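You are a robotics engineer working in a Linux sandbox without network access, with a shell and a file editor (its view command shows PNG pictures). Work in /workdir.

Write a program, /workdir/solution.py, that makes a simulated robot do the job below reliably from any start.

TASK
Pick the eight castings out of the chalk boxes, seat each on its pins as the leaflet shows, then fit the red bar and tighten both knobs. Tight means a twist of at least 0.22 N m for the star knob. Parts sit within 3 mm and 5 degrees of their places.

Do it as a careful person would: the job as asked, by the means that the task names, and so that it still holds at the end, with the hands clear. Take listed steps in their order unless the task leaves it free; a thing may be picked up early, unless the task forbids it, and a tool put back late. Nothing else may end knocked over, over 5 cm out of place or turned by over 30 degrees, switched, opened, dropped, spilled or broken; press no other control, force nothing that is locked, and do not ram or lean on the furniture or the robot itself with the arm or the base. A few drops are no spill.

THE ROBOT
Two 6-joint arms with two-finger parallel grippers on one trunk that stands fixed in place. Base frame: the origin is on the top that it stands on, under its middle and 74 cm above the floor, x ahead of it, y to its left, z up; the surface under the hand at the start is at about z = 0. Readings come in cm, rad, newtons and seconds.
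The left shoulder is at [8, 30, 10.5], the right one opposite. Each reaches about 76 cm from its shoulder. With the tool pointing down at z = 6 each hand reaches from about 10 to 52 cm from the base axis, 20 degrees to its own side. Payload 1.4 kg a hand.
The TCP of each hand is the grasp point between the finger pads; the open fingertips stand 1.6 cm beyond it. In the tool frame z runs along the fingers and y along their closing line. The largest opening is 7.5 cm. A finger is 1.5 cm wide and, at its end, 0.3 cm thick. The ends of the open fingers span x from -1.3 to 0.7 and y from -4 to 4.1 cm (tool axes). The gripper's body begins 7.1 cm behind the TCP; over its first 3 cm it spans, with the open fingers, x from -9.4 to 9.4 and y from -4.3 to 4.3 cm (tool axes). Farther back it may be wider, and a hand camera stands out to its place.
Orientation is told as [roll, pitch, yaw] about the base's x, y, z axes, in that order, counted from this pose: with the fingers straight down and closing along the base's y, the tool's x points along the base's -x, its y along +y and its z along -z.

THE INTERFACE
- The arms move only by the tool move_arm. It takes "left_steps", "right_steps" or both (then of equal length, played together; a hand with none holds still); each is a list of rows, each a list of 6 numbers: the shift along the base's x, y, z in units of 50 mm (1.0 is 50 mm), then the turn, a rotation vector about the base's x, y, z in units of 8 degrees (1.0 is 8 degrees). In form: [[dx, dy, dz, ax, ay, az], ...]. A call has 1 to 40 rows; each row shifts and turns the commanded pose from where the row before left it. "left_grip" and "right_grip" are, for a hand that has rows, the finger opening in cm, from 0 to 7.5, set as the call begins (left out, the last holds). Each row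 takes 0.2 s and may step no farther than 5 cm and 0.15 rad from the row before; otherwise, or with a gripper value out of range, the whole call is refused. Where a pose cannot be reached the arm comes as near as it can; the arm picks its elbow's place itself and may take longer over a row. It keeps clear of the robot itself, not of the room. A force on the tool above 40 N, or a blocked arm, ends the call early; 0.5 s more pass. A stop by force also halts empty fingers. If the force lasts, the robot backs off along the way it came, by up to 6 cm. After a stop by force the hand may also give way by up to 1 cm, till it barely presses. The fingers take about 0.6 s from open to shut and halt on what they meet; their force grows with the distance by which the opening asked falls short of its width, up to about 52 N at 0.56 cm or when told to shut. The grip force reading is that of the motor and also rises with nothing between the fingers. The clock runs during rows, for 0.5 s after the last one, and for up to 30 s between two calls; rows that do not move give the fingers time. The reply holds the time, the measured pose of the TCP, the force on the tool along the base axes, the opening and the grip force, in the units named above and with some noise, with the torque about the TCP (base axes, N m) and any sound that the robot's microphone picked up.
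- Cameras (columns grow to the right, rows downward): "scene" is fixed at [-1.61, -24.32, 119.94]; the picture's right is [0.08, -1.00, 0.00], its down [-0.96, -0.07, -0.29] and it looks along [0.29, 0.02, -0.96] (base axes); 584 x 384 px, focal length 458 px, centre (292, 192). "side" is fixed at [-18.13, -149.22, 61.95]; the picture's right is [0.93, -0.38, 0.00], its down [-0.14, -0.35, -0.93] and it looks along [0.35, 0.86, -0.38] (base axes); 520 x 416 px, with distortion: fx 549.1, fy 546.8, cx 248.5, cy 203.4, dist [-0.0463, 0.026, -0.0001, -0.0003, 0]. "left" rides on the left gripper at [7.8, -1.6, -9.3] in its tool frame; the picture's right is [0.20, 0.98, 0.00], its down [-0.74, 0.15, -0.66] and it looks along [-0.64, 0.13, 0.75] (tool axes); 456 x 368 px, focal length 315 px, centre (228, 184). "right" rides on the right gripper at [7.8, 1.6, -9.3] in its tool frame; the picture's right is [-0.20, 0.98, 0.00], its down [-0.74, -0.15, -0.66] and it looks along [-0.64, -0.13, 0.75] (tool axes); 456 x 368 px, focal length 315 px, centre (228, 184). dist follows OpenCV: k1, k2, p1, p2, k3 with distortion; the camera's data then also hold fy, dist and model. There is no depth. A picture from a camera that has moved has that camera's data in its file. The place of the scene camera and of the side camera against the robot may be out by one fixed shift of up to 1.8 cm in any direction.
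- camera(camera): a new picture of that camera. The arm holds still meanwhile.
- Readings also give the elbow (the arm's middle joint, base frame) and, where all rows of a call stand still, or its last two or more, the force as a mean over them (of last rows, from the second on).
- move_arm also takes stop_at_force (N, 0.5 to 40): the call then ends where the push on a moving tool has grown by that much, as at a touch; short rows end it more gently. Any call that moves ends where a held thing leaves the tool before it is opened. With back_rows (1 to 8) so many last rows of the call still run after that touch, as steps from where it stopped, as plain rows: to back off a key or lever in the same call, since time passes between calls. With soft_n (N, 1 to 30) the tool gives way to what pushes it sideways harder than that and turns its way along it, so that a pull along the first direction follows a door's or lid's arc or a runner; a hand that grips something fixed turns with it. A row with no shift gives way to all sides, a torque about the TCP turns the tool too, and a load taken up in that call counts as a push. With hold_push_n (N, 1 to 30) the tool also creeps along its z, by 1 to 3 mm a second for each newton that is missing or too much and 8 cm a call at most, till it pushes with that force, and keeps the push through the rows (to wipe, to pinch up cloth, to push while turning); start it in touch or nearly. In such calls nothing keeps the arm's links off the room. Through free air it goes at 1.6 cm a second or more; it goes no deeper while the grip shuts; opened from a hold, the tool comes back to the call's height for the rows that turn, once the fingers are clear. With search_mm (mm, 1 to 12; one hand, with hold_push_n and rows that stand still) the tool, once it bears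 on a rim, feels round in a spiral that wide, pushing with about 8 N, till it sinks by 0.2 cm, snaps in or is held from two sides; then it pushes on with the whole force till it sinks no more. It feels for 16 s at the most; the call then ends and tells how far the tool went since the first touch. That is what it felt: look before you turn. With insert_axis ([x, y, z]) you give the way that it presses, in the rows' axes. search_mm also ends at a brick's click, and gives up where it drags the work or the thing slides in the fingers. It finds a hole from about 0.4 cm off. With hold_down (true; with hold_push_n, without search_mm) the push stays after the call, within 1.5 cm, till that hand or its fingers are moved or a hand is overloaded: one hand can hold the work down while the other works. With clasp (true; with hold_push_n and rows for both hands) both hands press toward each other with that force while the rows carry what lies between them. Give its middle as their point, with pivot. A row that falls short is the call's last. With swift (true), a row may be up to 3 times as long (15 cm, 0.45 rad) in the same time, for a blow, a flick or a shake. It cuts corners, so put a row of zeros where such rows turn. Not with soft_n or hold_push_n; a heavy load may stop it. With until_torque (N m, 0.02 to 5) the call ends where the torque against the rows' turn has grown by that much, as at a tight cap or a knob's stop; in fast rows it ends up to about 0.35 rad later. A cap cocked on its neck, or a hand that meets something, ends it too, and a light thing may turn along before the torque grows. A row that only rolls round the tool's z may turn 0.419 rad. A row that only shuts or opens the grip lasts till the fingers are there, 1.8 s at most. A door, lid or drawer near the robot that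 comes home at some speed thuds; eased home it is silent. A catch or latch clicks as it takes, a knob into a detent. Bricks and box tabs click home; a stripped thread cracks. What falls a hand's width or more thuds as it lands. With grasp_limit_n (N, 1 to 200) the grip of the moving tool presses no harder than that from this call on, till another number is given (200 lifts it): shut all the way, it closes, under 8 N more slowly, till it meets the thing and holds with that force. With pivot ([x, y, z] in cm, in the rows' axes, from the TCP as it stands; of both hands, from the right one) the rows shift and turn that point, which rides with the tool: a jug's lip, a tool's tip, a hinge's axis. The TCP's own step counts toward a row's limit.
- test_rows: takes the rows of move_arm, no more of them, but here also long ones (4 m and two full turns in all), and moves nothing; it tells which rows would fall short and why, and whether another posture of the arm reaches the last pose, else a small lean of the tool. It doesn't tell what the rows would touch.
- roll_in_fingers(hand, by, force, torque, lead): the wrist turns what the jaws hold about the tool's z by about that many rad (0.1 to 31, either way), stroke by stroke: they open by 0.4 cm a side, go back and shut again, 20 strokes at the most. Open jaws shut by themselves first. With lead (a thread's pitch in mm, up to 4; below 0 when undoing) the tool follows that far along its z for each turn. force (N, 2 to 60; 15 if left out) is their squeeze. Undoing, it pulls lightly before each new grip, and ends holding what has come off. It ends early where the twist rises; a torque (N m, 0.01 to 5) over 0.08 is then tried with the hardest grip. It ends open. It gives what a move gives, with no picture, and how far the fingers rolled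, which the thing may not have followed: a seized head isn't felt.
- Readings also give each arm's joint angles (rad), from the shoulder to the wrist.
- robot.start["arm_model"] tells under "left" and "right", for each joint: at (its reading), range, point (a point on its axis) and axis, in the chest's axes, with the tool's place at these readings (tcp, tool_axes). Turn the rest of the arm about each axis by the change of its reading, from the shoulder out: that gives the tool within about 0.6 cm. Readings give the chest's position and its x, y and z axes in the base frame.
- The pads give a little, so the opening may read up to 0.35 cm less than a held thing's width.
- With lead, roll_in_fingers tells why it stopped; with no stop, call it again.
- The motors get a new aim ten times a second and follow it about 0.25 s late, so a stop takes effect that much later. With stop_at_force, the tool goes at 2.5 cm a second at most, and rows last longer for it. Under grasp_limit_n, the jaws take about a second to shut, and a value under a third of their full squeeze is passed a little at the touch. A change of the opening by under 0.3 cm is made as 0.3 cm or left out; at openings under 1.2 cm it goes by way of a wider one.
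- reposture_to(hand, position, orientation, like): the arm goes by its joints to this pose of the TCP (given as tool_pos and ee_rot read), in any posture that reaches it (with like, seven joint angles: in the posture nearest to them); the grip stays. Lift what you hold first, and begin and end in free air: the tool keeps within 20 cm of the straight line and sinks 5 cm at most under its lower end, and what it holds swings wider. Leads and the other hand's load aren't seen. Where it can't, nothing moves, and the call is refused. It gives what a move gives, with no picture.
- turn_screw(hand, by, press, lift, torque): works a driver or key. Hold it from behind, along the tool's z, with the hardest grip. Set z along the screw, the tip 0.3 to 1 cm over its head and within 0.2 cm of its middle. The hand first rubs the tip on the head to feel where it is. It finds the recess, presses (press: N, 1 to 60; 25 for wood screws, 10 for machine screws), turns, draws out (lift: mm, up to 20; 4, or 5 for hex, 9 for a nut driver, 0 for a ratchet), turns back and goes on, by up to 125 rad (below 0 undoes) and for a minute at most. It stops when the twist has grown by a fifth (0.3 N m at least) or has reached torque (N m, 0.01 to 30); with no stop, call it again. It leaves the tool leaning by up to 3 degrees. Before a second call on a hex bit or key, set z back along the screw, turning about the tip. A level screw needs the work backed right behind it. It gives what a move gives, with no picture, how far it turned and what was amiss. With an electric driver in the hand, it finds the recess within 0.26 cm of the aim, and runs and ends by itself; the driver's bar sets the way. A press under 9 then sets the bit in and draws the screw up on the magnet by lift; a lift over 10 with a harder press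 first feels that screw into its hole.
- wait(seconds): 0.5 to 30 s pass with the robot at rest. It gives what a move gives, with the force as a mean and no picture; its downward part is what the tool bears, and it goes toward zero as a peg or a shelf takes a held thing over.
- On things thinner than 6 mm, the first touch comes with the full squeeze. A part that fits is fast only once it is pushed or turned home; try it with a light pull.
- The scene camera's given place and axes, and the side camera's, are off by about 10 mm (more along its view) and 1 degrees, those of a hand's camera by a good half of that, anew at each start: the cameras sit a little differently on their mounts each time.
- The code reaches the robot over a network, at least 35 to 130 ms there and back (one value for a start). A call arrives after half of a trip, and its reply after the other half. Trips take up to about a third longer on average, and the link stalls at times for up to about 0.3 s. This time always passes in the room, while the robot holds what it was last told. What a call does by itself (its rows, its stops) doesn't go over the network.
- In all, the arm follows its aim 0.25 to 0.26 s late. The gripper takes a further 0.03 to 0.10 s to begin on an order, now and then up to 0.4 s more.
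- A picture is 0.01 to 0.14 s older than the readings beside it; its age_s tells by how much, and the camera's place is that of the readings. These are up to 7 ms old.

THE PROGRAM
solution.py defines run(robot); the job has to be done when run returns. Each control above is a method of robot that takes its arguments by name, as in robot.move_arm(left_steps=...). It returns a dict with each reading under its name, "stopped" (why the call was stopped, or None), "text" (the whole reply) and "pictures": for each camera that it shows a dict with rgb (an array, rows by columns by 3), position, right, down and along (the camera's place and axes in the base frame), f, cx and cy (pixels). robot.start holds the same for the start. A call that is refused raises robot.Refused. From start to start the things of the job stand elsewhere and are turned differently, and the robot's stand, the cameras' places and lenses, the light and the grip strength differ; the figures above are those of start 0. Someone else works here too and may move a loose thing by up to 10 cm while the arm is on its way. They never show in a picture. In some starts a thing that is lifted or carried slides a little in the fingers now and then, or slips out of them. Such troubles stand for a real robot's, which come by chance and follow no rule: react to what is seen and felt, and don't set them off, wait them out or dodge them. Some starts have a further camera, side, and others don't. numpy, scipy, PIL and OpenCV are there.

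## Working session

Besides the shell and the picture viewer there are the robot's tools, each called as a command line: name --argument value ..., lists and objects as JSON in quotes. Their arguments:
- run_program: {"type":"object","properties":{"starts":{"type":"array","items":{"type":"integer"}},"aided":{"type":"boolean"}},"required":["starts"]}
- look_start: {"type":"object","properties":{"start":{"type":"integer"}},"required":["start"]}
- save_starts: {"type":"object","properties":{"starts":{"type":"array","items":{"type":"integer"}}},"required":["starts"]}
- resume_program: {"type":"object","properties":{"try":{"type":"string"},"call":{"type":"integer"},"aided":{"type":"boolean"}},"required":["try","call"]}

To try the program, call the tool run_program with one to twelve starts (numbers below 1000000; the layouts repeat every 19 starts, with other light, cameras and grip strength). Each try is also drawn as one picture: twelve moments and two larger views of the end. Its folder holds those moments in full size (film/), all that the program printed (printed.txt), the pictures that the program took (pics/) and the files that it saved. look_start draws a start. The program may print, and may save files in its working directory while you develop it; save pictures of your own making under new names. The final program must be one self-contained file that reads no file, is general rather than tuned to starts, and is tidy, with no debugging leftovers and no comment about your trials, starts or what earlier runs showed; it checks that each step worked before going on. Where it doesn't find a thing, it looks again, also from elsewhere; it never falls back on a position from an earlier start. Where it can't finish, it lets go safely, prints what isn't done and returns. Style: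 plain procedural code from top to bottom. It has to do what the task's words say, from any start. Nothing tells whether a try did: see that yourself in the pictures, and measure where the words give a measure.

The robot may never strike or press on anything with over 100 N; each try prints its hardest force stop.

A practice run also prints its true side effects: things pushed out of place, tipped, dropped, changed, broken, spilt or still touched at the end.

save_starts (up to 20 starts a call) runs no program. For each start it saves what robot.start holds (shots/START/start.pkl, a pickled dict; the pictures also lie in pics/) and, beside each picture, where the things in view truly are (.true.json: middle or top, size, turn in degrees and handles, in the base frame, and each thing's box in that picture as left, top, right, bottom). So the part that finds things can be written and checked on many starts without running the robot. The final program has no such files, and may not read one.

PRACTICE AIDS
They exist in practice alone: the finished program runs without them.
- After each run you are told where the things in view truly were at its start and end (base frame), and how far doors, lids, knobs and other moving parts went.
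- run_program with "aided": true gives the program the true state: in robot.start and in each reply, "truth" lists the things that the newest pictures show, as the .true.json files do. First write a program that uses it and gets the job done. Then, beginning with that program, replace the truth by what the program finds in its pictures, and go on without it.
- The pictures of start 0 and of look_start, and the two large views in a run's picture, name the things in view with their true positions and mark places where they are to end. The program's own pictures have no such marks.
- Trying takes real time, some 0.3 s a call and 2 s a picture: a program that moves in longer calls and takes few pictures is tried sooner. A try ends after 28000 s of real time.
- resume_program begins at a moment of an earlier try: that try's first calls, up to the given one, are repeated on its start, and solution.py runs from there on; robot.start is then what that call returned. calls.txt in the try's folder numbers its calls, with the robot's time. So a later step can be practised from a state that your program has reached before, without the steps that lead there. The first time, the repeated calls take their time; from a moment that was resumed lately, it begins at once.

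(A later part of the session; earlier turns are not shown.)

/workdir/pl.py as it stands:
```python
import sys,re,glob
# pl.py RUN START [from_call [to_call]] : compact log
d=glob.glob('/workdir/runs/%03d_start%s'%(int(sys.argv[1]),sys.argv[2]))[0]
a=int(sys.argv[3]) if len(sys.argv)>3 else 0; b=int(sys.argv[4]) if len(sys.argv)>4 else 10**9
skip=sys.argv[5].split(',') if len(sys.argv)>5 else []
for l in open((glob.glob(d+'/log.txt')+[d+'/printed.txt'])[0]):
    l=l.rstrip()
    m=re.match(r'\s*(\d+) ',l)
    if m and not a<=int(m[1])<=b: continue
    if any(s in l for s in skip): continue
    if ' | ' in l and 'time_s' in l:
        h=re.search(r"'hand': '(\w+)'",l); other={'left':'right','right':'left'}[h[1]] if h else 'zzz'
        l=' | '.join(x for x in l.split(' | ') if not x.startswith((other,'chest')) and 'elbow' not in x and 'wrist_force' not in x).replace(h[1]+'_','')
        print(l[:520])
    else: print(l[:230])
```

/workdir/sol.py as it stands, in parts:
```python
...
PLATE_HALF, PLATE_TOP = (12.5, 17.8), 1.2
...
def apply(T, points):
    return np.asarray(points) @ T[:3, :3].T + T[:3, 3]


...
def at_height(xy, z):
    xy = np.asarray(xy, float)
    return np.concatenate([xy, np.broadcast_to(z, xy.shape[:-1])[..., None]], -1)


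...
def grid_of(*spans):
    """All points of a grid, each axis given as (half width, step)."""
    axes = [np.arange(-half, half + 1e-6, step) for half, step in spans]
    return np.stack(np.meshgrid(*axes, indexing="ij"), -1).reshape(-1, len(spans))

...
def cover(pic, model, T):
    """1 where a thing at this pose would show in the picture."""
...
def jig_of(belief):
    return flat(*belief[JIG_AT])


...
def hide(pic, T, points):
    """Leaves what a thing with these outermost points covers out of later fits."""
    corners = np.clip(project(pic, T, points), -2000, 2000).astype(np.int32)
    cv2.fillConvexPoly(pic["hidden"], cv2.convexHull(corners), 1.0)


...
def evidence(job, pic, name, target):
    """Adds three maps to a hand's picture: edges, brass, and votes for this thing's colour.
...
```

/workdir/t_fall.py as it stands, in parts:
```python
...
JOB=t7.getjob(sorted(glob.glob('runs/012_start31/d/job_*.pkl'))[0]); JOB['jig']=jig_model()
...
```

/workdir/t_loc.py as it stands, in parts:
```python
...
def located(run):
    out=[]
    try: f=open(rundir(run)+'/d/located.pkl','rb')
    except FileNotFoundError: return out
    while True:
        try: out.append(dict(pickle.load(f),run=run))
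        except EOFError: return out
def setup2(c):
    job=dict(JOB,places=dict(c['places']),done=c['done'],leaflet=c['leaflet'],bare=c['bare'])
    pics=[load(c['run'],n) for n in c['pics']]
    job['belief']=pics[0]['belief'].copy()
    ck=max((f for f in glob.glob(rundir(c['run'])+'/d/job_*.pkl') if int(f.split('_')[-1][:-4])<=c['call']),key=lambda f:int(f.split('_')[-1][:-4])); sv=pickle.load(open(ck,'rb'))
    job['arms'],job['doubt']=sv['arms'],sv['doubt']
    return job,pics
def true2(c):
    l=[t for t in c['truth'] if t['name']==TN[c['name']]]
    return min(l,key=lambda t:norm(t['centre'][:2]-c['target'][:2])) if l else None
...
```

View /workdir/v/a.png

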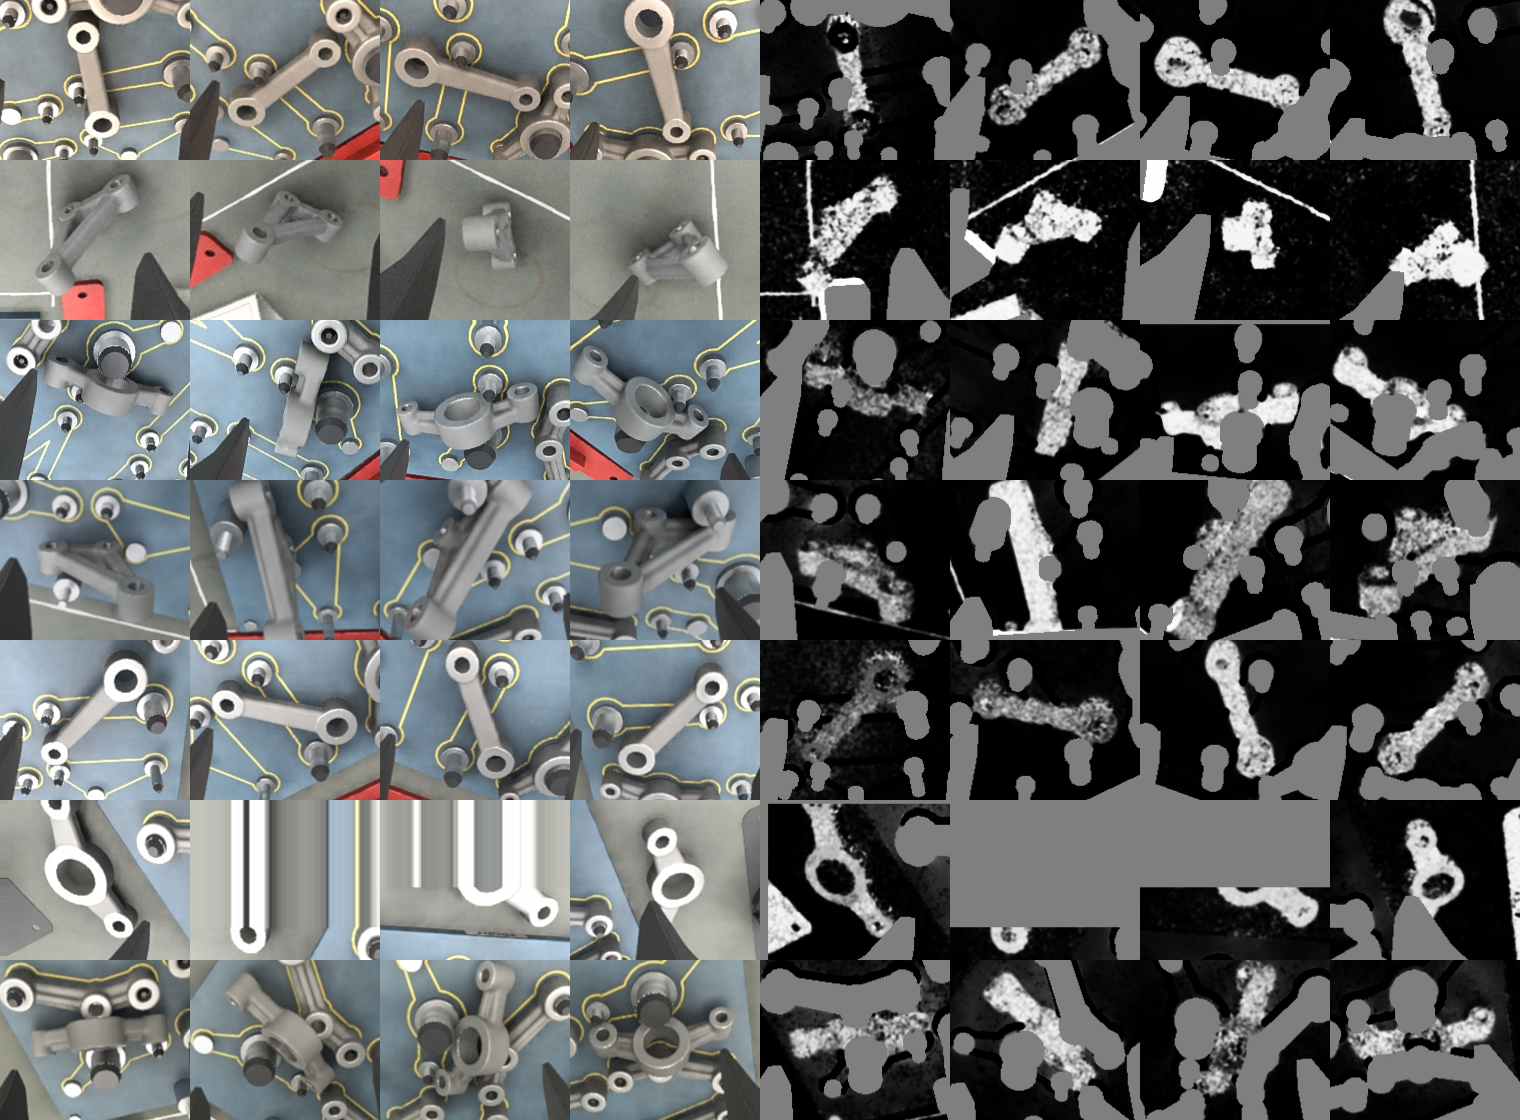

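```bash
cd /workdir && cat > t_ch.py <<'E'
from t_loc import *
for s in (46,100,101,102,103,104,105):
  for c in [c for c in located('13_%d'%s) if c['T'] is not None and 'knob' not in c['name'] and 'bar' not in c['name']]:
    tr=true2(c); m=JOB['models'][c['name']]
    if norm(apply(c['T'],m['relief'].mean(0))[:2]-tr['centre'][:2])>2.5 or c['pics'][0]%2: continue
    job,pics=setup2(c); jig=jig_of(job['belief']); row=[]
    for p in pics[::2]:
        p=evidence(job,p,c['name'],c['target']); k=cv2.erode(cover(p,m,c['T']),np.ones((5,5)))>p['hidden']
        t=dict(p,hidden=0*p['hidden']); hide(t,jig,at_height(grid_of((1,2),(1,2))*PLATE_HALF,0.)); pl=(t['hidden']>0)&(p['hidden']==0); tb=(t['hidden']==0)&(p['hidden']==0)
        f=lambda ch,mask:np.percentile(cv2.blur(p[ch],(3,3))[mask],[10,50,90]) if mask.sum()>50 else np.full(3,np.nan)
        row.append('pl%2d%% blue c%s j%5.2f t%5.2f mauve c%s j%6.3f t%6.3f'%(100*pl.mean(),f('blue',k),f('blue',pl)[1],f('blue',tb)[1],np.round(100*f('mauve',k),1),f('mauve',pl)[1],f('mauve',tb)[1]))
    print(s,c['pics'][0],' | '.join(row))
E
python t_ch.py; python pl.py 13 102 116 130 match,look; python pl.py 13 101 285 298 match,look;  python pl.py 13 101 486 498 match,look
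```

```text
46 32 pl 5% blue c[0.   0.04 0.08] j 0.26 t 0.02 mauve c[-0.2  0.4  1.1] j-0.013 t-0.016 | pl 3% blue c[0.01 0.03 0.05] j 0.28 t 0.02 mauve c[-0.1  0.6  1. ] j-0.016 t-0.020
101 26 pl 3% blue c[-0.03 -0.02 -0.  ] j 0.17 t-0.04 mauve c[-1.5 -0.4  0.3] j-0.019 t-0.028 | pl 0% blue c[-0.03 -0.01  0.  ] j  nan t-0.04 mauve c[-1.8 -0.8 -0.3] j   nan t-0.034
101 60 pl10% blue c[-0.02 -0.01  0.  ] j 0.15 t-0.03 mauve c[-1.9 -0.7  0. ] j-0.021 t-0.030 | pl 2% blue c[-0.02 -0.02 -0.01] j 0.23 t-0.04 mauve c[-1.1 -0.4  0.1] j-0.027 t-0.033
102 128 pl17% blue c[0.   0.01 0.04] j 0.20 t-0.01 mauve c[-2.  -0.8 -0.1] j-0.020 t-0.030 | pl17% blue c[0.   0.01 0.01] j 0.24 t-0.01 mauve c[-1.3 -0.5 -0. ] j-0.029 t-0.032
103 20 pl 2% blue c[nan nan nan] j 0.17 t-0.05 mauve c[nan nan nan] j-0.033 t-0.043 | pl 7% blue c[-0.05 -0.04 -0.03] j 0.23 t-0.06 mauve c[-2.7 -2.  -1.5] j-0.048 t-0.049
103 46 pl11% blue c[-0.07 -0.06 -0.05] j 0.12 t-0.09 mauve c[-3.4 -2.2 -1.6] j-0.038 t-0.047 | pl10% blue c[-0.08 -0.07 -0.06] j 0.17 t-0.09 mauve c[-3.  -2.3 -1.9] j-0.047 t-0.053
103 96 pl11% blue c[-0.05 -0.04 -0.03] j 0.20 t-0.06 mauve c[-3.  -2.  -1.5] j-0.044 t-0.045 | pl 3% blue c[-0.04 -0.03 -0.02] j 0.21 t-0.05 mauve c[-3.1 -2.2 -1.6] j-0.043 t-0.046
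103 114 pl38% blue c[-0.04 -0.03 -0.02] j 0.12 t-0.05 mauve c[-2.8 -2.2 -1.6] j-0.035 t-0.045 | pl39% blue c[-0.04 -0.03 -0.01] j 0.12 t-0.06 mauve c[-2.6 -2.  -1.4] j-0.037 t-0.046
104 50 pl15% blue c[nan nan nan] j 0.17 t-0.04 mauve c[nan nan nan] j-0.012 t-0.024 | pl26% blue c[-0.03 -0.02  0.01] j 0.19 t-0.05 mauve c[-0.5 -0.1  0.2] j-0.017 t-0.027
104 128 pl37% blue c[-0.03 -0.02  0.01] j 0.11 t-0.04 mauve c[-0.7  0.   0.3] j-0.011 t-0.023 | pl38% blue c[-0.03 -0.03 -0.01] j 0.17 t-0.05 mauve c[-0.4 -0.   0.3] j-0.017 t-0.023
104 134 pl 6% blue c[-0.04 -0.03 -0.  ] j 0.18 t-0.04 mauve c[-0.9 -0.1  0.2] j-0.013 t-0.025 | pl17% blue c[-0.03 -0.03 -0.02] j 0.18 t-0.05 mauve c[-0.8 -0.1  0.2] j-0.017 t-0.027
105 50 pl 0% blue c[-0.08 -0.07 -0.03] j  nan t-0.09 mauve c[-2.5 -1.6 -0.8] j   nan t-0.039 | pl 5% blue c[-0.08 -0.07 -0.06] j 0.17 t-0.09 mauve c[-2.3 -1.7 -1.4] j-0.038 t-0.043
105 74 pl36% blue c[-0.07 -0.06 -0.05] j 0.09 t-0.08 mauve c[-2.4 -1.8 -1.5] j-0.030 t-0.039 | pl40% blue c[-0.07 -0.07 -0.06] j 0.12 t-0.09 mauve c[-2.2 -1.8 -1.4] j-0.033 t-0.040
        [154, 160, 153],
        [162, 166, 160],
        ...,
        [131, 136, 128],
        [127, 132, 125],
        [127, 132, 124]],

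       [[164, 170, 163],
        [162, 168, 161],
        [162, 168, 160],
        ...,
        [126, 133, 125],
        [129, 133, 126],
        [129, 133, 125]],

       [[165, 169, 165],
        [163, 167, 161],
        [164, 167, 162],
        ...,
        [127, 132, 125],
        [130, 135, 129],
        [130, 134, 128]],

       ...,

       [[185, 196, 199],
        [184, 196, 200],
        [182, 194, 197],
        ...,
        [159, 170, 174],
        [156, 167, 172],
        [155, 166, 170]],

       [[184, 196, 201],
        [181, 195, 199],
        [178, 192, 195],
        ...,
        [157, 168, 173],
        [156, 167, 173],
        [156, 166, 171]],

       [[184, 197, 201],
        [175, 188, 192],
        [177, 190, 193],
        ...,
        [155, 168, 171],
        [156, 168, 172],
        [159, 169, 174]]], shape=(368, 456, 3), dtype=uint8), 'given': array([[ 0.54,  0.49,  0.69, 24.48],
       [ 0.82, -0.14, -0.55, 59.62],
       [-0.17,  0.86, -0.48, 17.67],
       [ 0.  ,  0.  ,  0.  ,  1.  ]]), 'pose': array([[ 0.58,  0.43,  0.69, 25.82],
       [ 0.81, -0.23, -0.54, 60.99],
       [-0.08,  0.87, -0.48, 18.98],
       [ 0.  ,  0.  ,  0.  ,  1.  ]]), 'colour': array([[[158., 163., 157.],
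        [154., 160., 153.],
        [162., 166., 160.],
        ...,
        [131., 136., 128.],
        [127., 132., 125.],
        [127., 132., 124.]],

       [[164., 170., 163.],
        [162., 168., 161.],
        [162., 168., 160.],
        ...,
        [126., 133., 125.],
        [129., 133., 126.],
        [129., 133., 125.]],

       [[165., 169., 165.],
        [163., 167., 161.],
        [164., 167., 162.],
        ...,
        [127., 132., 125.],
        [130., 135., 129.],
        [130., 134., 128.]],

       ...,

       [[185., 196., 199.],
        [184., 196., 200.],
        [182., 194., 197.],
        ...,
        [159., 170., 174.],
        [156., 167., 172.],
        [155., 166., 170.]],

       [[184., 196., 201.],
        [181., 195., 199.],
        [178., 192., 195.],
        ...,
        [157., 168., 173.],
        [156., 167., 173.],
        [156., 166., 171.]],

       [[184., 197., 201.],
        [175., 188., 192.],
        [177., 190., 193.],
        ...,
        [155., 168., 171.],
        [156., 168., 172.],
        [159., 169., 174.]]], shape=(368, 456, 3), dtype=float32), 'shade': array([[5.25, 5.25, 5.26, ..., 5.07, 5.07, 5.07],
       [5.26, 5.26, 5.26, ..., 5.07, 5.07, 5.07],
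       [5.27, 5.27, 5.26, ..., 5.07, 5.08, 5.08],
       ...,
       [5.41, 5.4 , 5.39, ..., 5.28, 5.27, 5.27],
       [5.4 , 5.4 , 5.39, ..., 5.28, 5.27, 5.27],
       [5.4 , 5.39, 5.38, ..., 5.28, 5.28, 5.28]], shape=(368, 456), dtype=float32), 'red': array([[-0.03, -0.03, -0.03, ..., -0.03, -0.03, -0.03],
       [-0.03, -0.03, -0.03, ..., -0.03, -0.03, -0.03],
       [-0.02, -0.02, -0.02, ..., -0.03, -0.03, -0.03],
       ...,
       [-0.05, -0.05, -0.06, ..., -0.06, -0.06, -0.06],
       [-0.06, -0.06, -0.06, ..., -0.06, -0.06, -0.06],
       [-0.06, -0.06, -0.06, ..., -0.06, -0.06, -0.06]], shape=(368, 456), dtype=float32), 'blue': array([[-0.01, -0.01, -0.01, ..., -0.01, -0.02, -0.02],
       [-0.01, -0.01, -0.01, ..., -0.01, -0.02, -0.02],
       [-0.01, -0.01, -0.01, ..., -0.01, -0.01, -0.01],
       ...,
       [ 0.07,  0.07,  0.07, ...,  0.08,  0.08,  0.08],
       [ 0.08,  0.08,  0.08, ...,  0.08,  0.08,  0.08],
       [ 0.08,  0.08,  0.08, ...,  0.08,  0.08,  0.08]], shape=(368, 456), dtype=float32), 'mauve': array([[-0.03, -0.03, -0.03, ..., -0.04, -0.04, -0.04],
       [-0.03, -0.03, -0.03, ..., -0.04, -0.04, -0.04],
       [-0.03, -0.03, -0.02, ..., -0.04, -0.04, -0.03],
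       ...,
       [-0.02, -0.02, -0.02, ..., -0.02, -0.02, -0.02],
       [-0.02, -0.02, -0.02, ..., -0.02, -0.02, -0.02],
       [-0.02, -0.02, -0.02, ..., -0.02, -0.02, -0.02]], shape=(368, 456), dtype=float32), 'hidden': array([[0., 0., 0., ..., 0., 0., 0.],
       [0., 0., 0., ..., 0., 0., 0.],
       [0., 0., 0., ..., 0., 0., 0.],
       ...,
       [1., 1., 1., ..., 1., 1., 1.],
       [1., 1., 1., ..., 1., 1., 1.],
       [1., 1., 1., ..., 1., 1., 1.]], shape=(368, 456), dtype=float32), 'side': 'left', 'q': array([ 0.77,  0.4 ,  1.36,  1.47, -0.38, -1.54]), 'gap': 7.47, 'tool': array([[-0.64,  0.73,  0.23, 34.68],
       [ 0.68,  0.68, -0.26, 53.64],
       [-0.35, -0.01, -0.94, 11.65],
       [ 0.  ,  0.  ,  0.  ,  1.  ]]), 'n': 20, 'votes': array([[ 0.  ,  0.  ,  0.  , ...,  0.  ,  0.  ,  0.  ],
       [ 0.  , -0.88, -0.84, ..., -0.99, -0.99,  0.  ],
       [ 0.  , -0.82, -0.75, ..., -0.99, -0.99,  0.  ],
       ...,
       [ 0.  , -0.  , -0.  , ...,  0.  ,  0.  ,  0.  ],
       [ 0.  , -0.  , -0.  , ...,  0.  ,  0.  ,  0.  ],
       [ 0.  ,  0.  ,  0.  , ...,  0.  ,  0.  ,  0.  ]], shape=(368, 456), dtype=float32), 'brass': array([[0., 0., 0., ..., 0., 0., 0.],
       [0., 0., 0., ..., 0., 0., 0.],
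       [0., 0., 0., ..., 0., 0., 0.],
       ...,
       [0., 0., 0., ..., 0., 0., 0.],
       [0., 0., 0., ..., 0., 0., 0.],
       [0., 0., 0., ..., 0., 0., 0.]], shape=(368, 456), dtype=float32), 'edges': array([[0.  , 0.  , 0.  , ..., 0.  , 0.  , 0.  ],
       [0.  , 0.14, 0.07, ..., 0.05, 0.07, 0.  ],
       [0.  , 0.04, 0.06, ..., 0.06, 0.07, 0.  ],
       ...,
       [0.  , 0.  , 0.  , ..., 0.  , 0.  , 0.  ],
       [0.  , 0.  , 0.  , ..., 0.  , 0.  , 0.  ],
       [0.  , 0.  , 0.  , ..., 0.  , 0.  , 0.  ]], shape=(368, 456), dtype=float32)}, {'position': array([23.49, 46.71, 21.56]), 'right': array([-0.2 ,  0.97, -0.1 ]), 'down': array([0.65, 0.21, 0.73]), 'along': array([ 0.73,  0.0
        [ 62,  69,  69],
        [ 64,  69,  68],
        ...,
        [166, 171, 162],
        [166, 171, 161],
        [167, 171, 162]],

       [[ 64,  72,  70],
        [ 64,  70,  67],
        [ 65,  71,  69],
        ...,
        [165, 171, 161],
        [166, 170, 161],
        [167, 170, 161]],

       [[ 68,  75,  74],
        [ 65,  72,  70],
        [ 66,  72,  71],
        ...,
        [163, 168, 159],
        [165, 168, 160],
        [165, 169, 159]],

       ...,

       [[203, 204, 200],
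        [148, 155, 154],
        [119, 133, 137],
        ...,
        [177, 186, 188],
        [172, 182, 184],
        [174, 183, 185]],

       [[187, 192, 186],
        [105, 117, 119],
        [135, 155, 162],
        ...,
        [181, 190, 191],
        [172, 182, 185],
        [173, 182, 186]],

       [[164, 173, 166],
        [124, 140, 144],
        [140, 163, 172],
        ...,
        [178, 186, 188],
        [175, 184, 187],
        [172, 183, 186]]], shape=(368, 456, 3), dtype=uint8), 'given': array([[-0.2 ,  0.65,  0.73, 23.49],
       [ 0.97,  0.21,  0.08, 46.71],
       [-0.1 ,  0.73, -0.68, 21.56],
       [ 0.  ,  0.  ,  0.  ,  1.  ]]), 'pose': array([[-0.16,  0.61,  0.77, 24.17],
       [ 0.99,  0.12,  0.11, 47.18],
       [-0.03,  0.78, -0.62, 22.38],
       [ 0.  ,  0.  ,  0.  ,  1.  ]]), 'colour': array([[[ 60.,  68.,  67.],
        [ 62.,  69.,  69.],
        [ 64.,  69.,  68.],
        ...,
        [166., 171., 162.],
        [166., 171., 161.],
        [167., 171., 162.]],

       [[ 64.,  72.,  70.],
        [ 64.,  70.,  67.],
        [ 65.,  71.,  69.],
        ...,
        [165., 171., 161.],
        [166., 170., 161.],
        [167., 170., 161.]],

       [[ 68.,  75.,  74.],
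        [ 65.,  72.,  70.],
        [ 66.,  72.,  71.],
        ...,
        [163., 168., 159.],
        [165., 168., 160.],
        [165., 169., 159.]],

       ...,

       [[203., 204., 200.],
        [148., 155., 154.],
        [119., 133., 137.],
        ...,
        [177., 186., 188.],
        [172., 182., 184.],
        [174., 183., 185.]],

       [[187., 192., 186.],
        [105., 117., 119.],
        [135., 155., 162.],
        ...,
        [181., 190., 191.],
        [172., 182., 185.],
        [173., 182., 186.]],

       [[164., 173., 166.],
        [124., 140., 144.],
        [140., 163., 172.],
        ...,
        [178., 186., 188.],
        [175., 184., 187.],
        [172., 183., 186.]]], shape=(368, 456, 3), dtype=float32), 'shade': array([[4.57, 4.57, 4.57, ..., 5.28, 5.28, 5.28],
       [4.59, 4.58, 4.58, ..., 5.27, 5.28, 5.28],
       [4.61, 4.6 , 4.6 , ..., 5.27, 5.27, 5.27],
       ...,
       [5.29, 5.2 , 5.13, ..., 5.34, 5.35, 5.35],
       [5.24, 5.14, 5.16, ..., 5.33, 5.35, 5.35],
       [5.21, 5.15, 5.18, ..., 5.31, 5.35, 5.35]], shape=(368, 456), dtype=float32), 'red': array([[-0.08, -0.07, -0.06, ..., -0.03, -0.02, -0.02],
       [-0.07, -0.07, -0.06, ..., -0.02, -0.02, -0.02],
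       [-0.07, -0.07, -0.06, ..., -0.02, -0.02, -0.02],
       ...,
       [-0.02, -0.05, -0.09, ..., -0.05, -0.05, -0.04],
       [-0.05, -0.07, -0.11, ..., -0.04, -0.05, -0.05],
       [-0.06, -0.09, -0.12, ..., -0.04, -0.04, -0.05]], shape=(368, 456), dtype=float32), 'blue': array([[ 0.06,  0.06,  0.05, ..., -0.02, -0.03, -0.03],
       [ 0.06,  0.05,  0.05, ..., -0.02, -0.03, -0.03],
       [ 0.05,  0.05,  0.05, ..., -0.03, -0.03, -0.03],
       ...,
       [ 0.01,  0.05,  0.1 , ...,  0.05,  0.06,  0.06],
       [ 0.04,  0.08,  0.14, ...,  0.05,  0.06,  0.06],
       [ 0.05,  0.1 ,  0.16, ...,  0.05,  0.06,  0.06]], shape=(368, 456), dtype=float32), 'mauve': array([[-0.05, -0.04, -0.04, ..., -0.04, -0.04, -0.03],
       [-0.05, -0.04, -0.04, ..., -0.04, -0.03, -0.03],
       [-0.04, -0.04, -0.04, ..., -0.03, -0.03, -0.03],
       ...,
       [-0.02, -0.02, -0.03, ..., -0.02, -0.02, -0.02],
       [-0.03, -0.03, -0.04, ..., -0.02, -0.02, -0.02],
       [-0.03, -0.04, -0.04, ..., -0.02, -0.02, -0.02]], shape=(368, 456), dtype=float32), 'hidden': array([[0., 0., 0., ..., 0., 0., 0.],
       [0., 0., 0., ..., 0., 0., 0.],
       [0., 0., 0., ..., 0., 0., 0.],
       ...,
       [1., 1., 1., ..., 1., 1., 1.],
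       [1., 1., 1., ..., 1., 1., 1.],
       [1., 1., 1., ..., 1., 1., 1.]], shape=(368, 456), dtype=float32), 'side': 'left', 'q': array([ 0.59,  0.26,  1.49,  1.33, -0.14, -0.58]), 'gap': 7.47, 'tool': array([[-0.98,  0.04,  0.18, 34.21],
       [ 0.04,  1.  , -0.01, 48.29],
       [-0.18, -0.  , -0.98, 13.2 ],
       [ 0.  ,  0.  ,  0.  ,  1.  ]]), 'n': 21, 'votes': array([[ 0.  ,  0.  ,  0.  , ...,  0.  ,  0.  ,  0.  ],
       [ 0.  , -0.  , -0.  , ..., -0.97, -0.96,  0.  ],
       [ 0.  , -0.  , -0.  , ..., -0.97, -0.96,  0.  ],
       ...,
       [ 0.  , -0.  , -0.  , ...,  0.  ,  0.  ,  0.  ],
       [ 0.  , -0.  , -0.  , ...,  0.  ,  0.  ,  0.  ],
       [ 0.  ,  0.  ,  0.  , ...,  0.  ,  0.  ,  0.  ]], shape=(368, 456), dtype=float32), 'brass': array([[0., 0., 0., ..., 0., 0., 0.],
       [0., 0., 0., ..., 0., 0., 0.],
       [0., 0., 0., ..., 0., 0., 0.],
       ...,
       [0., 0., 0., ..., 0., 0., 0.],
       [0., 0., 0., ..., 0., 0., 0.],
       [0., 0., 0., ..., 0., 0., 0.]], shape=(368, 456), dtype=float32), 'edges': array([[0.  , 0.  , 0.  , ..., 0.  , 0.  , 0.  ],
       [0.  , 0.24, 0.21, ..., 0.07, 0.08, 0.  ],
       [0.  , 0.31, 0.24, ..., 0.09, 0.13, 0.  ],
       ...,
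       [0.  , 0.  , 0.  , ..., 0.  , 0.  , 0.  ],
       [0.  , 0.  , 0.  , ..., 0.  , 0.  , 0.  ],
       [0.  , 0.  , 0.  , ..., 0.  , 0.  , 0.  ]], shape=(368, 456), dtype=float32)}, {'position': array([32.35, 34.5 , 21.85]), 'right': array([-0.95,  0.31, -0.02]), 'down': array([0.2 , 0.66, 0.72]), 'along': array([ 0.23,  0.6
        [137, 141, 132],
        [134, 138, 130],
        ...,
        [204, 205, 206],
        [218, 220, 221],
        [224, 227, 227]],

       [[ 23,  25,  22],
        [118, 121, 116],
        [141, 145, 138],
        ...,
        [213, 215, 215],
        [224, 226, 226],
        [223, 225, 225]],

       [[ 32,  35,  36],
        [ 30,  34,  32],
        [ 66,  69,  66],
        ...,
        [215, 217, 217],
        [220, 222, 221],
        [203, 204, 203]],

       ...,

       [[217, 232, 238],
        [215, 230, 235],
        [211, 226, 231],
        ...,
        [219, 222, 215],
        [219, 222, 215],
        [220, 222, 217]],

       [[216, 232, 237],
        [215, 230, 236],
        [214, 230, 235],
        ...,
        [215, 218, 211],
        [218, 220, 214],
        [219, 222, 214]],

       [[219, 233, 240],
        [215, 230, 236],
        [216, 233, 237],
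        ...,
        [214, 215, 208],
        [216, 218, 211],
        [217, 220, 212]]], shape=(368, 456, 3), dtype=uint8), 'given': array([[-0.95,  0.2 ,  0.23, 32.35],
       [ 0.31,  0.66,  0.68, 34.5 ],
       [-0.02,  0.72, -0.69, 21.85],
       [ 0.  ,  0.  ,  0.  ,  1.  ]]), 'pose': array([[-0.94,  0.19,  0.29, 32.83],
< truncated lines 371-38935 >
...    [[ 68.,  75.,  79.],
        [ 68.,  76.,  80.],
        [ 66.,  75.,  80.],
        ...,
        [101., 114., 121.],
        [101., 113., 121.],
        [102., 114., 120.]],

       [[ 67.,  74.,  78.],
        [ 68.,  74.,  80.],
        [ 66.,  74.,  79.],
        ...,
        [101., 114., 122.],
        [100., 114., 120.],
        [ 99., 112., 118.]]], shape=(368, 456, 3), dtype=float32), 'shade': array([[5.3 , 5.31, 5.31, ..., 5.23, 5.24, 5.23],
       [5.31, 5.31, 5.31, ..., 5.23, 5.23, 5.23],
       [5.31, 5.31, 5.31, ..., 5.23, 5.23, 5.22],
       ...,
       [4.69, 4.68, 4.67, ..., 4.96, 4.96, 4.97],
       [4.65, 4.65, 4.64, ..., 4.96, 4.96, 4.96],
       [4.64, 4.64, 4.64, ..., 4.96, 4.95, 4.95]], shape=(368, 456), dtype=float32), 'red': array([[-0.09, -0.09, -0.1 , ..., -0.11, -0.11, -0.11],
       [-0.1 , -0.1 , -0.1 , ..., -0.11, -0.11, -0.11],
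       [-0.1 , -0.1 , -0.1 , ..., -0.11, -0.11, -0.11],
       ...,
       [-0.09, -0.09, -0.09, ..., -0.09, -0.09, -0.08],
       [-0.08, -0.08, -0.09, ..., -0.09, -0.09, -0.09],
       [-0.07, -0.07, -0.08, ..., -0.09, -0.09, -0.09]], shape=(368, 456), dtype=float32), 'blue': array([[0.1 , 0.1 , 0.1 , ..., 0.11, 0.11, 0.11],
       [0.1 , 0.1 , 0.1 , ..., 0.1 , 0.1 , 0.1 ],
       [0.1 , 0.1 , 0.1 , ..., 0.1 , 0.1 , 0.1 ],
       ...,
       [0.12, 0.12, 0.12, ..., 0.14, 0.14, 0.13],
       [0.11, 0.12, 0.13, ..., 0.14, 0.14, 0.13],
       [0.11, 0.12, 0.13, ..., 0.14, 0.14, 0.14]], shape=(368, 456), dtype=float32), 'mauve': array([[-0.05, -0.05, -0.05, ..., -0.06, -0.05, -0.05],
       [-0.05, -0.05, -0.05, ..., -0.06, -0.06, -0.06],
       [-0.05, -0.05, -0.05, ..., -0.06, -0.06, -0.06],
       ...,
       [-0.03, -0.02, -0.02, ..., -0.02, -0.02, -0.02],
       [-0.02, -0.02, -0.02, ..., -0.02, -0.02, -0.02],
       [-0.01, -0.01, -0.02, ..., -0.02, -0.02, -0.02]], shape=(368, 456), dtype=float32), 'hidden': array([[0., 0., 0., ..., 0., 0., 0.],
       [0., 0., 0., ..., 0., 0., 0.],
       [0., 0., 0., ..., 0., 0., 0.],
       ...,
       [1., 1., 1., ..., 1., 1., 1.],
       [1., 1., 1., ..., 1., 1., 1.],
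       [1., 1., 1., ..., 1., 1., 1.]], shape=(368, 456), dtype=float32), 'side': 'right', 'q': array([-0.1 ,  0.27,  1.45,  1.4 , -0.05, -0.57]), 'gap': 7.5, 'tool': array([[ -0.82,   0.58,  -0.01,  36.43],
       [  0.58,   0.82,  -0.  , -30.78],
       [  0.01,  -0.01,  -1.  ,  14.  ],
       [  0.  ,   0.  ,   0.  ,   1.  ]]), 'n': 233, 'votes': array([[ 0.  ,  0.  ,  0.  , ...,  0.  ,  0.  ,  0.  ],
       [ 0.  , -0.96, -0.96, ..., -0.96, -0.96,  0.  ],
       [ 0.  , -0.96, -0.96, ..., -0.96, -0.96,  0.  ],
       ...,
       [ 0.  ,  0.  ,  0.  , ..., -0.  , -0.  ,  0.  ],
       [ 0.  ,  0.  ,  0.  , ..., -0.  , -0.  ,  0.  ],
       [ 0.  ,  0.  ,  0.  , ...,  0.  ,  0.  ,  0.  ]], shape=(368, 456), dtype=float32), 'brass': array([[0., 0., 0., ..., 0., 0., 0.],
       [0., 0., 0., ..., 0., 0., 0.],
       [0., 0., 0., ..., 0., 0., 0.],
       ...,
       [0., 0., 0., ..., 0., 0., 0.],
       [0., 0., 0., ..., 0., 0., 0.],
       [0., 0., 0., ..., 0., 0., 0.]], shape=(368, 456), dtype=float32), 'edges': array([[0.  , 0.  , 0.  , ..., 0.  , 0.  , 0.  ],
       [0.  , 0.04, 0.01, ..., 0.04, 0.07, 0.  ],
       [0.  , 0.03, 0.03, ..., 0.01, 0.04, 0.  ],
       ...,
       [0.  , 0.  , 0.  , ..., 0.  , 0.  , 0.  ],
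       [0.  , 0.  , 0.  , ..., 0.  , 0.  , 0.  ],
       [0.  , 0.  , 0.  , ..., 0.  , 0.  , 0.  ]], shape=(368, 456), dtype=float32)}, {'position': array([ 28.46, -36.5 ,  23.48]), 'right': array([-0.18,  0.98, -0.05]), 'down': array([0.72, 0.16, 0.67]), 'along': array([ 0.67,  
        [150, 168, 166],
        [146, 164, 163],
        ...,
        [ 96, 121, 140],
        [ 93, 118, 136],
        [ 90, 116, 135]],

       [[148, 166, 164],
        [145, 163, 161],
        [141, 160, 158],
        ...,
        [ 91, 117, 137],
        [ 90, 115, 135],
        [ 88, 114, 134]],

       [[145, 164, 161],
        [142, 161, 158],
        [139, 157, 157],
        ...,
        [ 92, 117, 137],
        [ 92, 117, 137],
        [ 88, 114, 134]],

       ...,

       [[ 64,  72,  75],
        [ 62,  71,  73],
        [ 61,  68,  71],
        ...,
        [101, 113, 121],
        [101, 114, 122],
        [102, 116, 122]],

       [[ 66,  73,  76],
        [ 63,  71,  74],
        [ 63,  71,  75],
        ...,
        [102, 114, 122],
        [103, 116, 125],
        [104, 118, 125]],

       [[ 64,  71,  74],
        [ 61,  70,  72],
        [ 65,  73,  76],
        ...,
        [105, 117, 125],
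        [107, 119, 128],
        [102, 117, 123]]], shape=(368, 456, 3), dtype=uint8), 'given': array([[ -0.18,   0.72,   0.67,  28.46],
       [  0.98,   0.16,   0.08, -36.5 ],
       [ -0.05,   0.67,  -0.74,  23.48],
       [  0.  ,   0.  ,   0.  ,   1.  ]]), 'pose': array([[ -0.23,   0.73,   0.64,  28.13],
       [  0.97,   0.17,   0.15, -36.8 ],
       [ -0.  ,   0.66,  -0.75,  23.53],
       [  0.  ,   0.  ,   0.  ,   1.  ]]), 'colour': array([[[153., 171., 169.],
        [150., 168., 166.],
        [146., 164., 163.],
        ...,
        [ 96., 121., 140.],
        [ 93., 118., 136.],
        [ 90., 116., 135.]],

       [[148., 166., 164.],
        [145., 163., 161.],
        [141., 160., 158.],
        ...,
        [ 91., 117., 137.],
        [ 90., 115., 135.],
        [ 88., 114., 134.]],

       [[145., 164., 161.],
        [142., 161., 158.],
        [139., 157., 157.],
        ...,
        [ 92., 117., 137.],
        [ 92., 117., 137.],
        [ 88., 114., 134.]],

       ...,

       [[ 64.,  72.,  75.],
        [ 62.,  71.,  73.],
        [ 61.,  68.,  71.],
        ...,
        [101., 113., 121.],
        [101., 114., 122.],
        [102., 116., 122.]],

       [[ 66.,  73.,  76.],
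        [ 63.,  71.,  74.],
        [ 63.,  71.,  75.],
        ...,
        [102., 114., 122.],
        [103., 116., 125.],
        [104., 118., 125.]],

       [[ 64.,  71.,  74.],
        [ 61.,  70.,  72.],
        [ 65.,  73.,  76.],
        ...,
        [105., 117., 125.],
        [107., 119., 128.],
        [102., 117., 123.]]], shape=(368, 456, 3), dtype=float32), 'shade': array([[5.25, 5.24, 5.23, ..., 4.99, 4.98, 4.97],
       [5.24, 5.23, 5.22, ..., 4.98, 4.97, 4.96],
       [5.23, 5.22, 5.21, ..., 4.98, 4.97, 4.96],
       ...,
       [4.62, 4.61, 4.61, ..., 4.96, 4.96, 4.96],
       [4.61, 4.6 , 4.6 , ..., 4.96, 4.97, 4.98],
       [4.6 , 4.6 , 4.6 , ..., 4.97, 4.98, 4.98]], shape=(368, 456), dtype=float32), 'red': array([[-0.1 , -0.1 , -0.1 , ..., -0.19, -0.19, -0.19],
       [-0.1 , -0.1 , -0.1 , ..., -0.19, -0.19, -0.19],
       [-0.1 , -0.1 , -0.1 , ..., -0.19, -0.19, -0.19],
       ...,
       [-0.08, -0.08, -0.08, ..., -0.09, -0.09, -0.1 ],
       [-0.08, -0.08, -0.08, ..., -0.09, -0.09, -0.1 ],
       [-0.08, -0.08, -0.08, ..., -0.09, -0.09, -0.1 ]], shape=(368, 456), dtype=float32), 'blue': array([[0.09, 0.09, 0.09, ..., 0.31, 0.31, 0.32],
       [0.09, 0.09, 0.09, ..., 0.32, 0.32, 0.32],
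       [0.09, 0.09, 0.09, ..., 0.32, 0.32, 0.32],
       ...,
       [0.11, 0.11, 0.11, ..., 0.14, 0.14, 0.14],
       [0.11, 0.11, 0.11, ..., 0.14, 0.15, 0.15],
       [0.11, 0.11, 0.11, ..., 0.14, 0.15, 0.15]], shape=(368, 456), dtype=float32), 'mauve': array([[-0.05, -0.05, -0.05, ..., -0.03, -0.03, -0.03],
       [-0.05, -0.05, -0.05, ..., -0.03, -0.03, -0.03],
       [-0.06, -0.06, -0.05, ..., -0.03, -0.03, -0.03],
       ...,
       [-0.03, -0.03, -0.02, ..., -0.02, -0.02, -0.03],
       [-0.03, -0.03, -0.02, ..., -0.02, -0.02, -0.02],
       [-0.03, -0.03, -0.03, ..., -0.02, -0.02, -0.02]], shape=(368, 456), dtype=float32), 'hidden': array([[0., 0., 0., ..., 0., 0., 0.],
       [0., 0., 0., ..., 0., 0., 0.],
       [0., 0., 0., ..., 0., 0., 0.],
       ...,
       [1., 1., 1., ..., 1., 1., 1.],
       [1., 1., 1., ..., 1., 1., 1.],
       [1., 1., 1., ..., 1., 1., 1.]], shape=(368, 456), dtype=float32), 'side': 'right', 'q': array([-0.09,  0.26,  1.45,  1.39, -0.04,  0.47]), 'gap': 7.5, 'tool': array([[ -0.91,  -0.42,   0.  ,  36.11],
       [ -0.42,   0.91,   0.01, -34.79],
       [ -0.  ,   0.01,  -1.  ,  14.11],
       [  0.  ,   0.  ,   0.  ,   1.  ]]), 'n': 234, 'votes': array([[ 0.  ,  0.  ,  0.  , ...,  0.  ,  0.  ,  0.  ],
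       [ 0.  , -0.96, -0.96, ..., -0.81, -0.8 ,  0.  ],
       [ 0.  , -0.96, -0.96, ..., -0.8 , -0.79,  0.  ],
       ...,
       [ 0.  ,  0.  ,  0.  , ..., -0.  , -0.  ,  0.  ],
       [ 0.  ,  0.  ,  0.  , ..., -0.  , -0.  ,  0.  ],
       [ 0.  ,  0.  ,  0.  , ...,  0.  ,  0.  ,  0.  ]], shape=(368, 456), dtype=float32), 'brass': array([[0., 0., 0., ..., 0., 0., 0.],
       [0., 0., 0., ..., 0., 0., 0.],
       [0., 0., 0., ..., 0., 0., 0.],
       ...,
       [0., 0., 0., ..., 0., 0., 0.],
       [0., 0., 0., ..., 0., 0., 0.],
       [0., 0., 0., ..., 0., 0., 0.]], shape=(368, 456), dtype=float32), 'edges': array([[0.  , 0.  , 0.  , ..., 0.  , 0.  , 0.  ],
       [0.  , 0.26, 0.19, ..., 0.17, 0.16, 0.  ],
       [0.  , 0.15, 0.05, ..., 0.13, 0.16, 0.  ],
       ...,
       [0.  , 0.  , 0.  , ..., 0.  , 0.  , 0.  ],
       [0.  , 0.  , 0.  , ..., 0.  , 0.  , 0.  ],
       [0.  , 0.  , 0.  , ..., 0.  , 0.  , 0.  ]], shape=(368, 456), dtype=float32)}, {'position': array([ 36.81, -45.01,  24.17]), 'right': array([-0.94,  0.33, -0.04]), 'down': array([0.24, 0.74, 0.63]), 'along': array([ 0.24,  
        [139, 157, 154],
        [141, 158, 156],
        ...,
        [146, 163, 164],
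        [148, 167, 166],
        [146, 165, 164]],

       [[135, 154, 151],
        [139, 156, 156],
        [142, 158, 157],
        ...,
        [144, 162, 162],
        [145, 163, 164],
        [144, 163, 163]],

       [[141, 158, 157],
        [141, 158, 158],
        [143, 160, 159],
        ...,
        [145, 164, 163],
        [143, 162, 161],
        [143, 162, 161]],

       ...,

       [[ 56,  65,  68],
        [ 54,  63,  68],
        [ 56,  64,  69],
        ...,
        [144, 159, 168],
        [144, 160, 168],
        [143, 161, 168]],

       [[ 56,  65,  67],
        [ 55,  64,  67],
        [ 60,  69,  71],
        ...,
        [144, 159, 168],
        [145, 160, 169],
        [145, 161, 169]],

       [[ 55,  64,  68],
        [ 57,  67,  69],
        [ 58,  67,  70],
        ...,
        [141, 156, 166],
        [145, 160, 170],
        [144, 159, 168]]], shape=(368, 456, 3), dtype=uint8), 'given': array([[ -0.94,   0.24,   0.24,  36.81],
       [  0.33,   0.74,   0.58, -45.01],
       [ -0.04,   0.63,  -0.78,  24.17],
       [  0.  ,   0.  ,   0.  ,   1.  ]]), 'pose': array([[ -0.96,   0.21,   0.19,  37.41],
       [  0.29,   0.72,   0.63, -44.93],
       [ -0.  ,   0.66,  -0.75,  23.45],
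       [  0.  ,   0.  ,   0.  ,   1.  ]]), 'colour': array([[[126., 145., 141.],
        [139., 157., 154.],
        [141., 158., 156.],
        ...,
        [146., 163., 164.],
        [148., 167., 166.],
        [146., 165., 164.]],

       [[135., 154., 151.],
        [139., 156., 156.],
        [142., 158., 157.],
        ...,
        [144., 162., 162.],
        [145., 163., 164.],
        [144., 163., 163.]],

       [[141., 158., 157.],
        [141., 158., 158.],
        [143., 160., 159.],
        ...,
        [145., 164., 163.],
        [143., 162., 161.],
        [143., 162., 161.]],

       ...,

       [[ 56.,  65.,  68.],
        [ 54.,  63.,  68.],
        [ 56.,  64.,  69.],
        ...,
        [144., 159., 168.],
        [144., 160., 168.],
        [143., 161., 168.]],

       [[ 56.,  65.,  67.],
        [ 55.,  64.,  67.],
        [ 60.,  69.,  71.],
        ...,
        [144., 159., 168.],
        [145., 160., 169.],
        [145., 161., 169.]],

       [[ 55.,  64.,  68.],
        [ 57.,  67.,  69.],
        [ 58.,  67.,  70.],
        ...,
        [141., 156., 166.],
        [145., 160., 170.],
        [144., 159., 168.]]], shape=(368, 456, 3), dtype=float32), 'shade': array([[5.17, 5.19, 5.2 , ..., 5.23, 5.24, 5.24],
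       [5.18, 5.19, 5.2 , ..., 5.23, 5.23, 5.23],
       [5.2 , 5.2 , 5.21, ..., 5.23, 5.22, 5.22],
       ...,
       [4.54, 4.54, 4.55, ..., 5.23, 5.23, 5.23],
       [4.53, 4.53, 4.55, ..., 5.23, 5.23, 5.24],
       [4.53, 4.54, 4.55, ..., 5.22, 5.23, 5.24]], shape=(368, 456), dtype=float32), 'red': array([[-0.11, -0.1 , -0.09, ..., -0.1 , -0.1 , -0.1 ],
       [-0.1 , -0.1 , -0.09, ..., -0.1 , -0.1 , -0.1 ],
       [-0.1 , -0.1 , -0.1 , ..., -0.1 , -0.1 , -0.1 ],
       ...,
       [-0.1 , -0.1 , -0.09, ..., -0.08, -0.09, -0.09],
       [-0.1 , -0.1 , -0.09, ..., -0.08, -0.08, -0.09],
       [-0.1 , -0.1 , -0.1 , ..., -0.08, -0.08, -0.08]], shape=(368, 456), dtype=float32), 'blue': array([[0.09, 0.09, 0.09, ..., 0.1 , 0.1 , 0.1 ],
       [0.09, 0.09, 0.09, ..., 0.1 , 0.1 , 0.1 ],
       [0.09, 0.09, 0.09, ..., 0.1 , 0.1 , 0.1 ],
       ...,
       [0.14, 0.14, 0.13, ..., 0.13, 0.13, 0.13],
       [0.13, 0.13, 0.13, ..., 0.13, 0.13, 0.13],
       [0.13, 0.13, 0.12, ..., 0.13, 0.13, 0.13]], shape=(368, 456), dtype=float32), 'mauve': array([[-0.06, -0.06, -0.05, ..., -0.05, -0.05, -0.05],
       [-0.06, -0.05, -0.05, ..., -0.05, -0.05, -0.05],
       [-0.05, -0.05, -0.05, ..., -0.05, -0.05, -0.05],
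       ...,
       [-0.03, -0.03, -0.02, ..., -0.02, -0.02, -0.03],
       [-0.04, -0.03, -0.03, ..., -0.02, -0.02, -0.02],
       [-0.04, -0.04, -0.04, ..., -0.02, -0.02, -0.02]], shape=(368, 456), dtype=float32), 'hidden': array([[0., 0., 0., ..., 0., 0., 0.],
       [0., 0., 0., ..., 0., 0., 0.],
       [0., 0., 0., ..., 0., 0., 0.],
       ...,
       [1., 1., 1., ..., 1., 1., 1.],
       [1., 1., 1., ..., 1., 1., 1.],
       [1., 1., 1., ..., 1., 1., 1.]], shape=(368, 456), dtype=float32), 'side': 'right', 'q': array([-0.08,  0.25,  1.47,  1.39, -0.05,  1.52]), 'gap': 7.5, 'tool': array([[ -0.09,  -1.  ,  -0.  ,  39.44],
       [ -1.  ,   0.09,   0.  , -37.17],
       [ -0.  ,   0.  ,  -1.  ,  14.12],
       [  0.  ,   0.  ,   0.  ,   1.  ]]), 'n': 235, 'votes': array([[ 0.  ,  0.  ,  0.  , ...,  0.  ,  0.  ,  0.  ],
       [ 0.  , -0.96, -0.96, ..., -0.96, -0.96,  0.  ],
       [ 0.  , -0.96, -0.96, ..., -0.96, -0.96,  0.  ],
       ...,
       [ 0.  ,  0.  ,  0.  , ..., -0.  , -0.  ,  0.  ],
       [ 0.  ,  0.  ,  0.  , ..., -0.  , -0.  ,  0.  ],
       [ 0.  ,  0.  ,  0.  , ...,  0.  ,  0.  ,  0.  ]], shape=(368, 456), dtype=float32), 'brass': array([[0., 0., 0., ..., 0., 0., 0.],
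       [0., 0., 0., ..., 0., 0., 0.],
       [0., 0., 0., ..., 0., 0., 0.],
       ...,
       [0., 0., 0., ..., 0., 0., 0.],
       [0., 0., 0., ..., 0., 0., 0.],
       [0., 0., 0., ..., 0., 0., 0.]], shape=(368, 456), dtype=float32), 'edges': array([[0.  , 0.  , 0.  , ..., 0.  , 0.  , 0.  ],
       [0.  , 0.24, 0.11, ..., 0.05, 0.11, 0.  ],
       [0.  , 0.15, 0.05, ..., 0.08, 0.1 , 0.  ],
       ...,
       [0.  , 0.  , 0.  , ..., 0.  , 0.  , 0.  ],
       [0.  , 0.  , 0.  , ..., 0.  , 0.  , 0.  ],
       [0.  , 0.  , 0.  , ..., 0.  , 0.  , 0.  ]], shape=(368, 456), dtype=float32)}] [ 39.74 -33.06   2.5 ]
```

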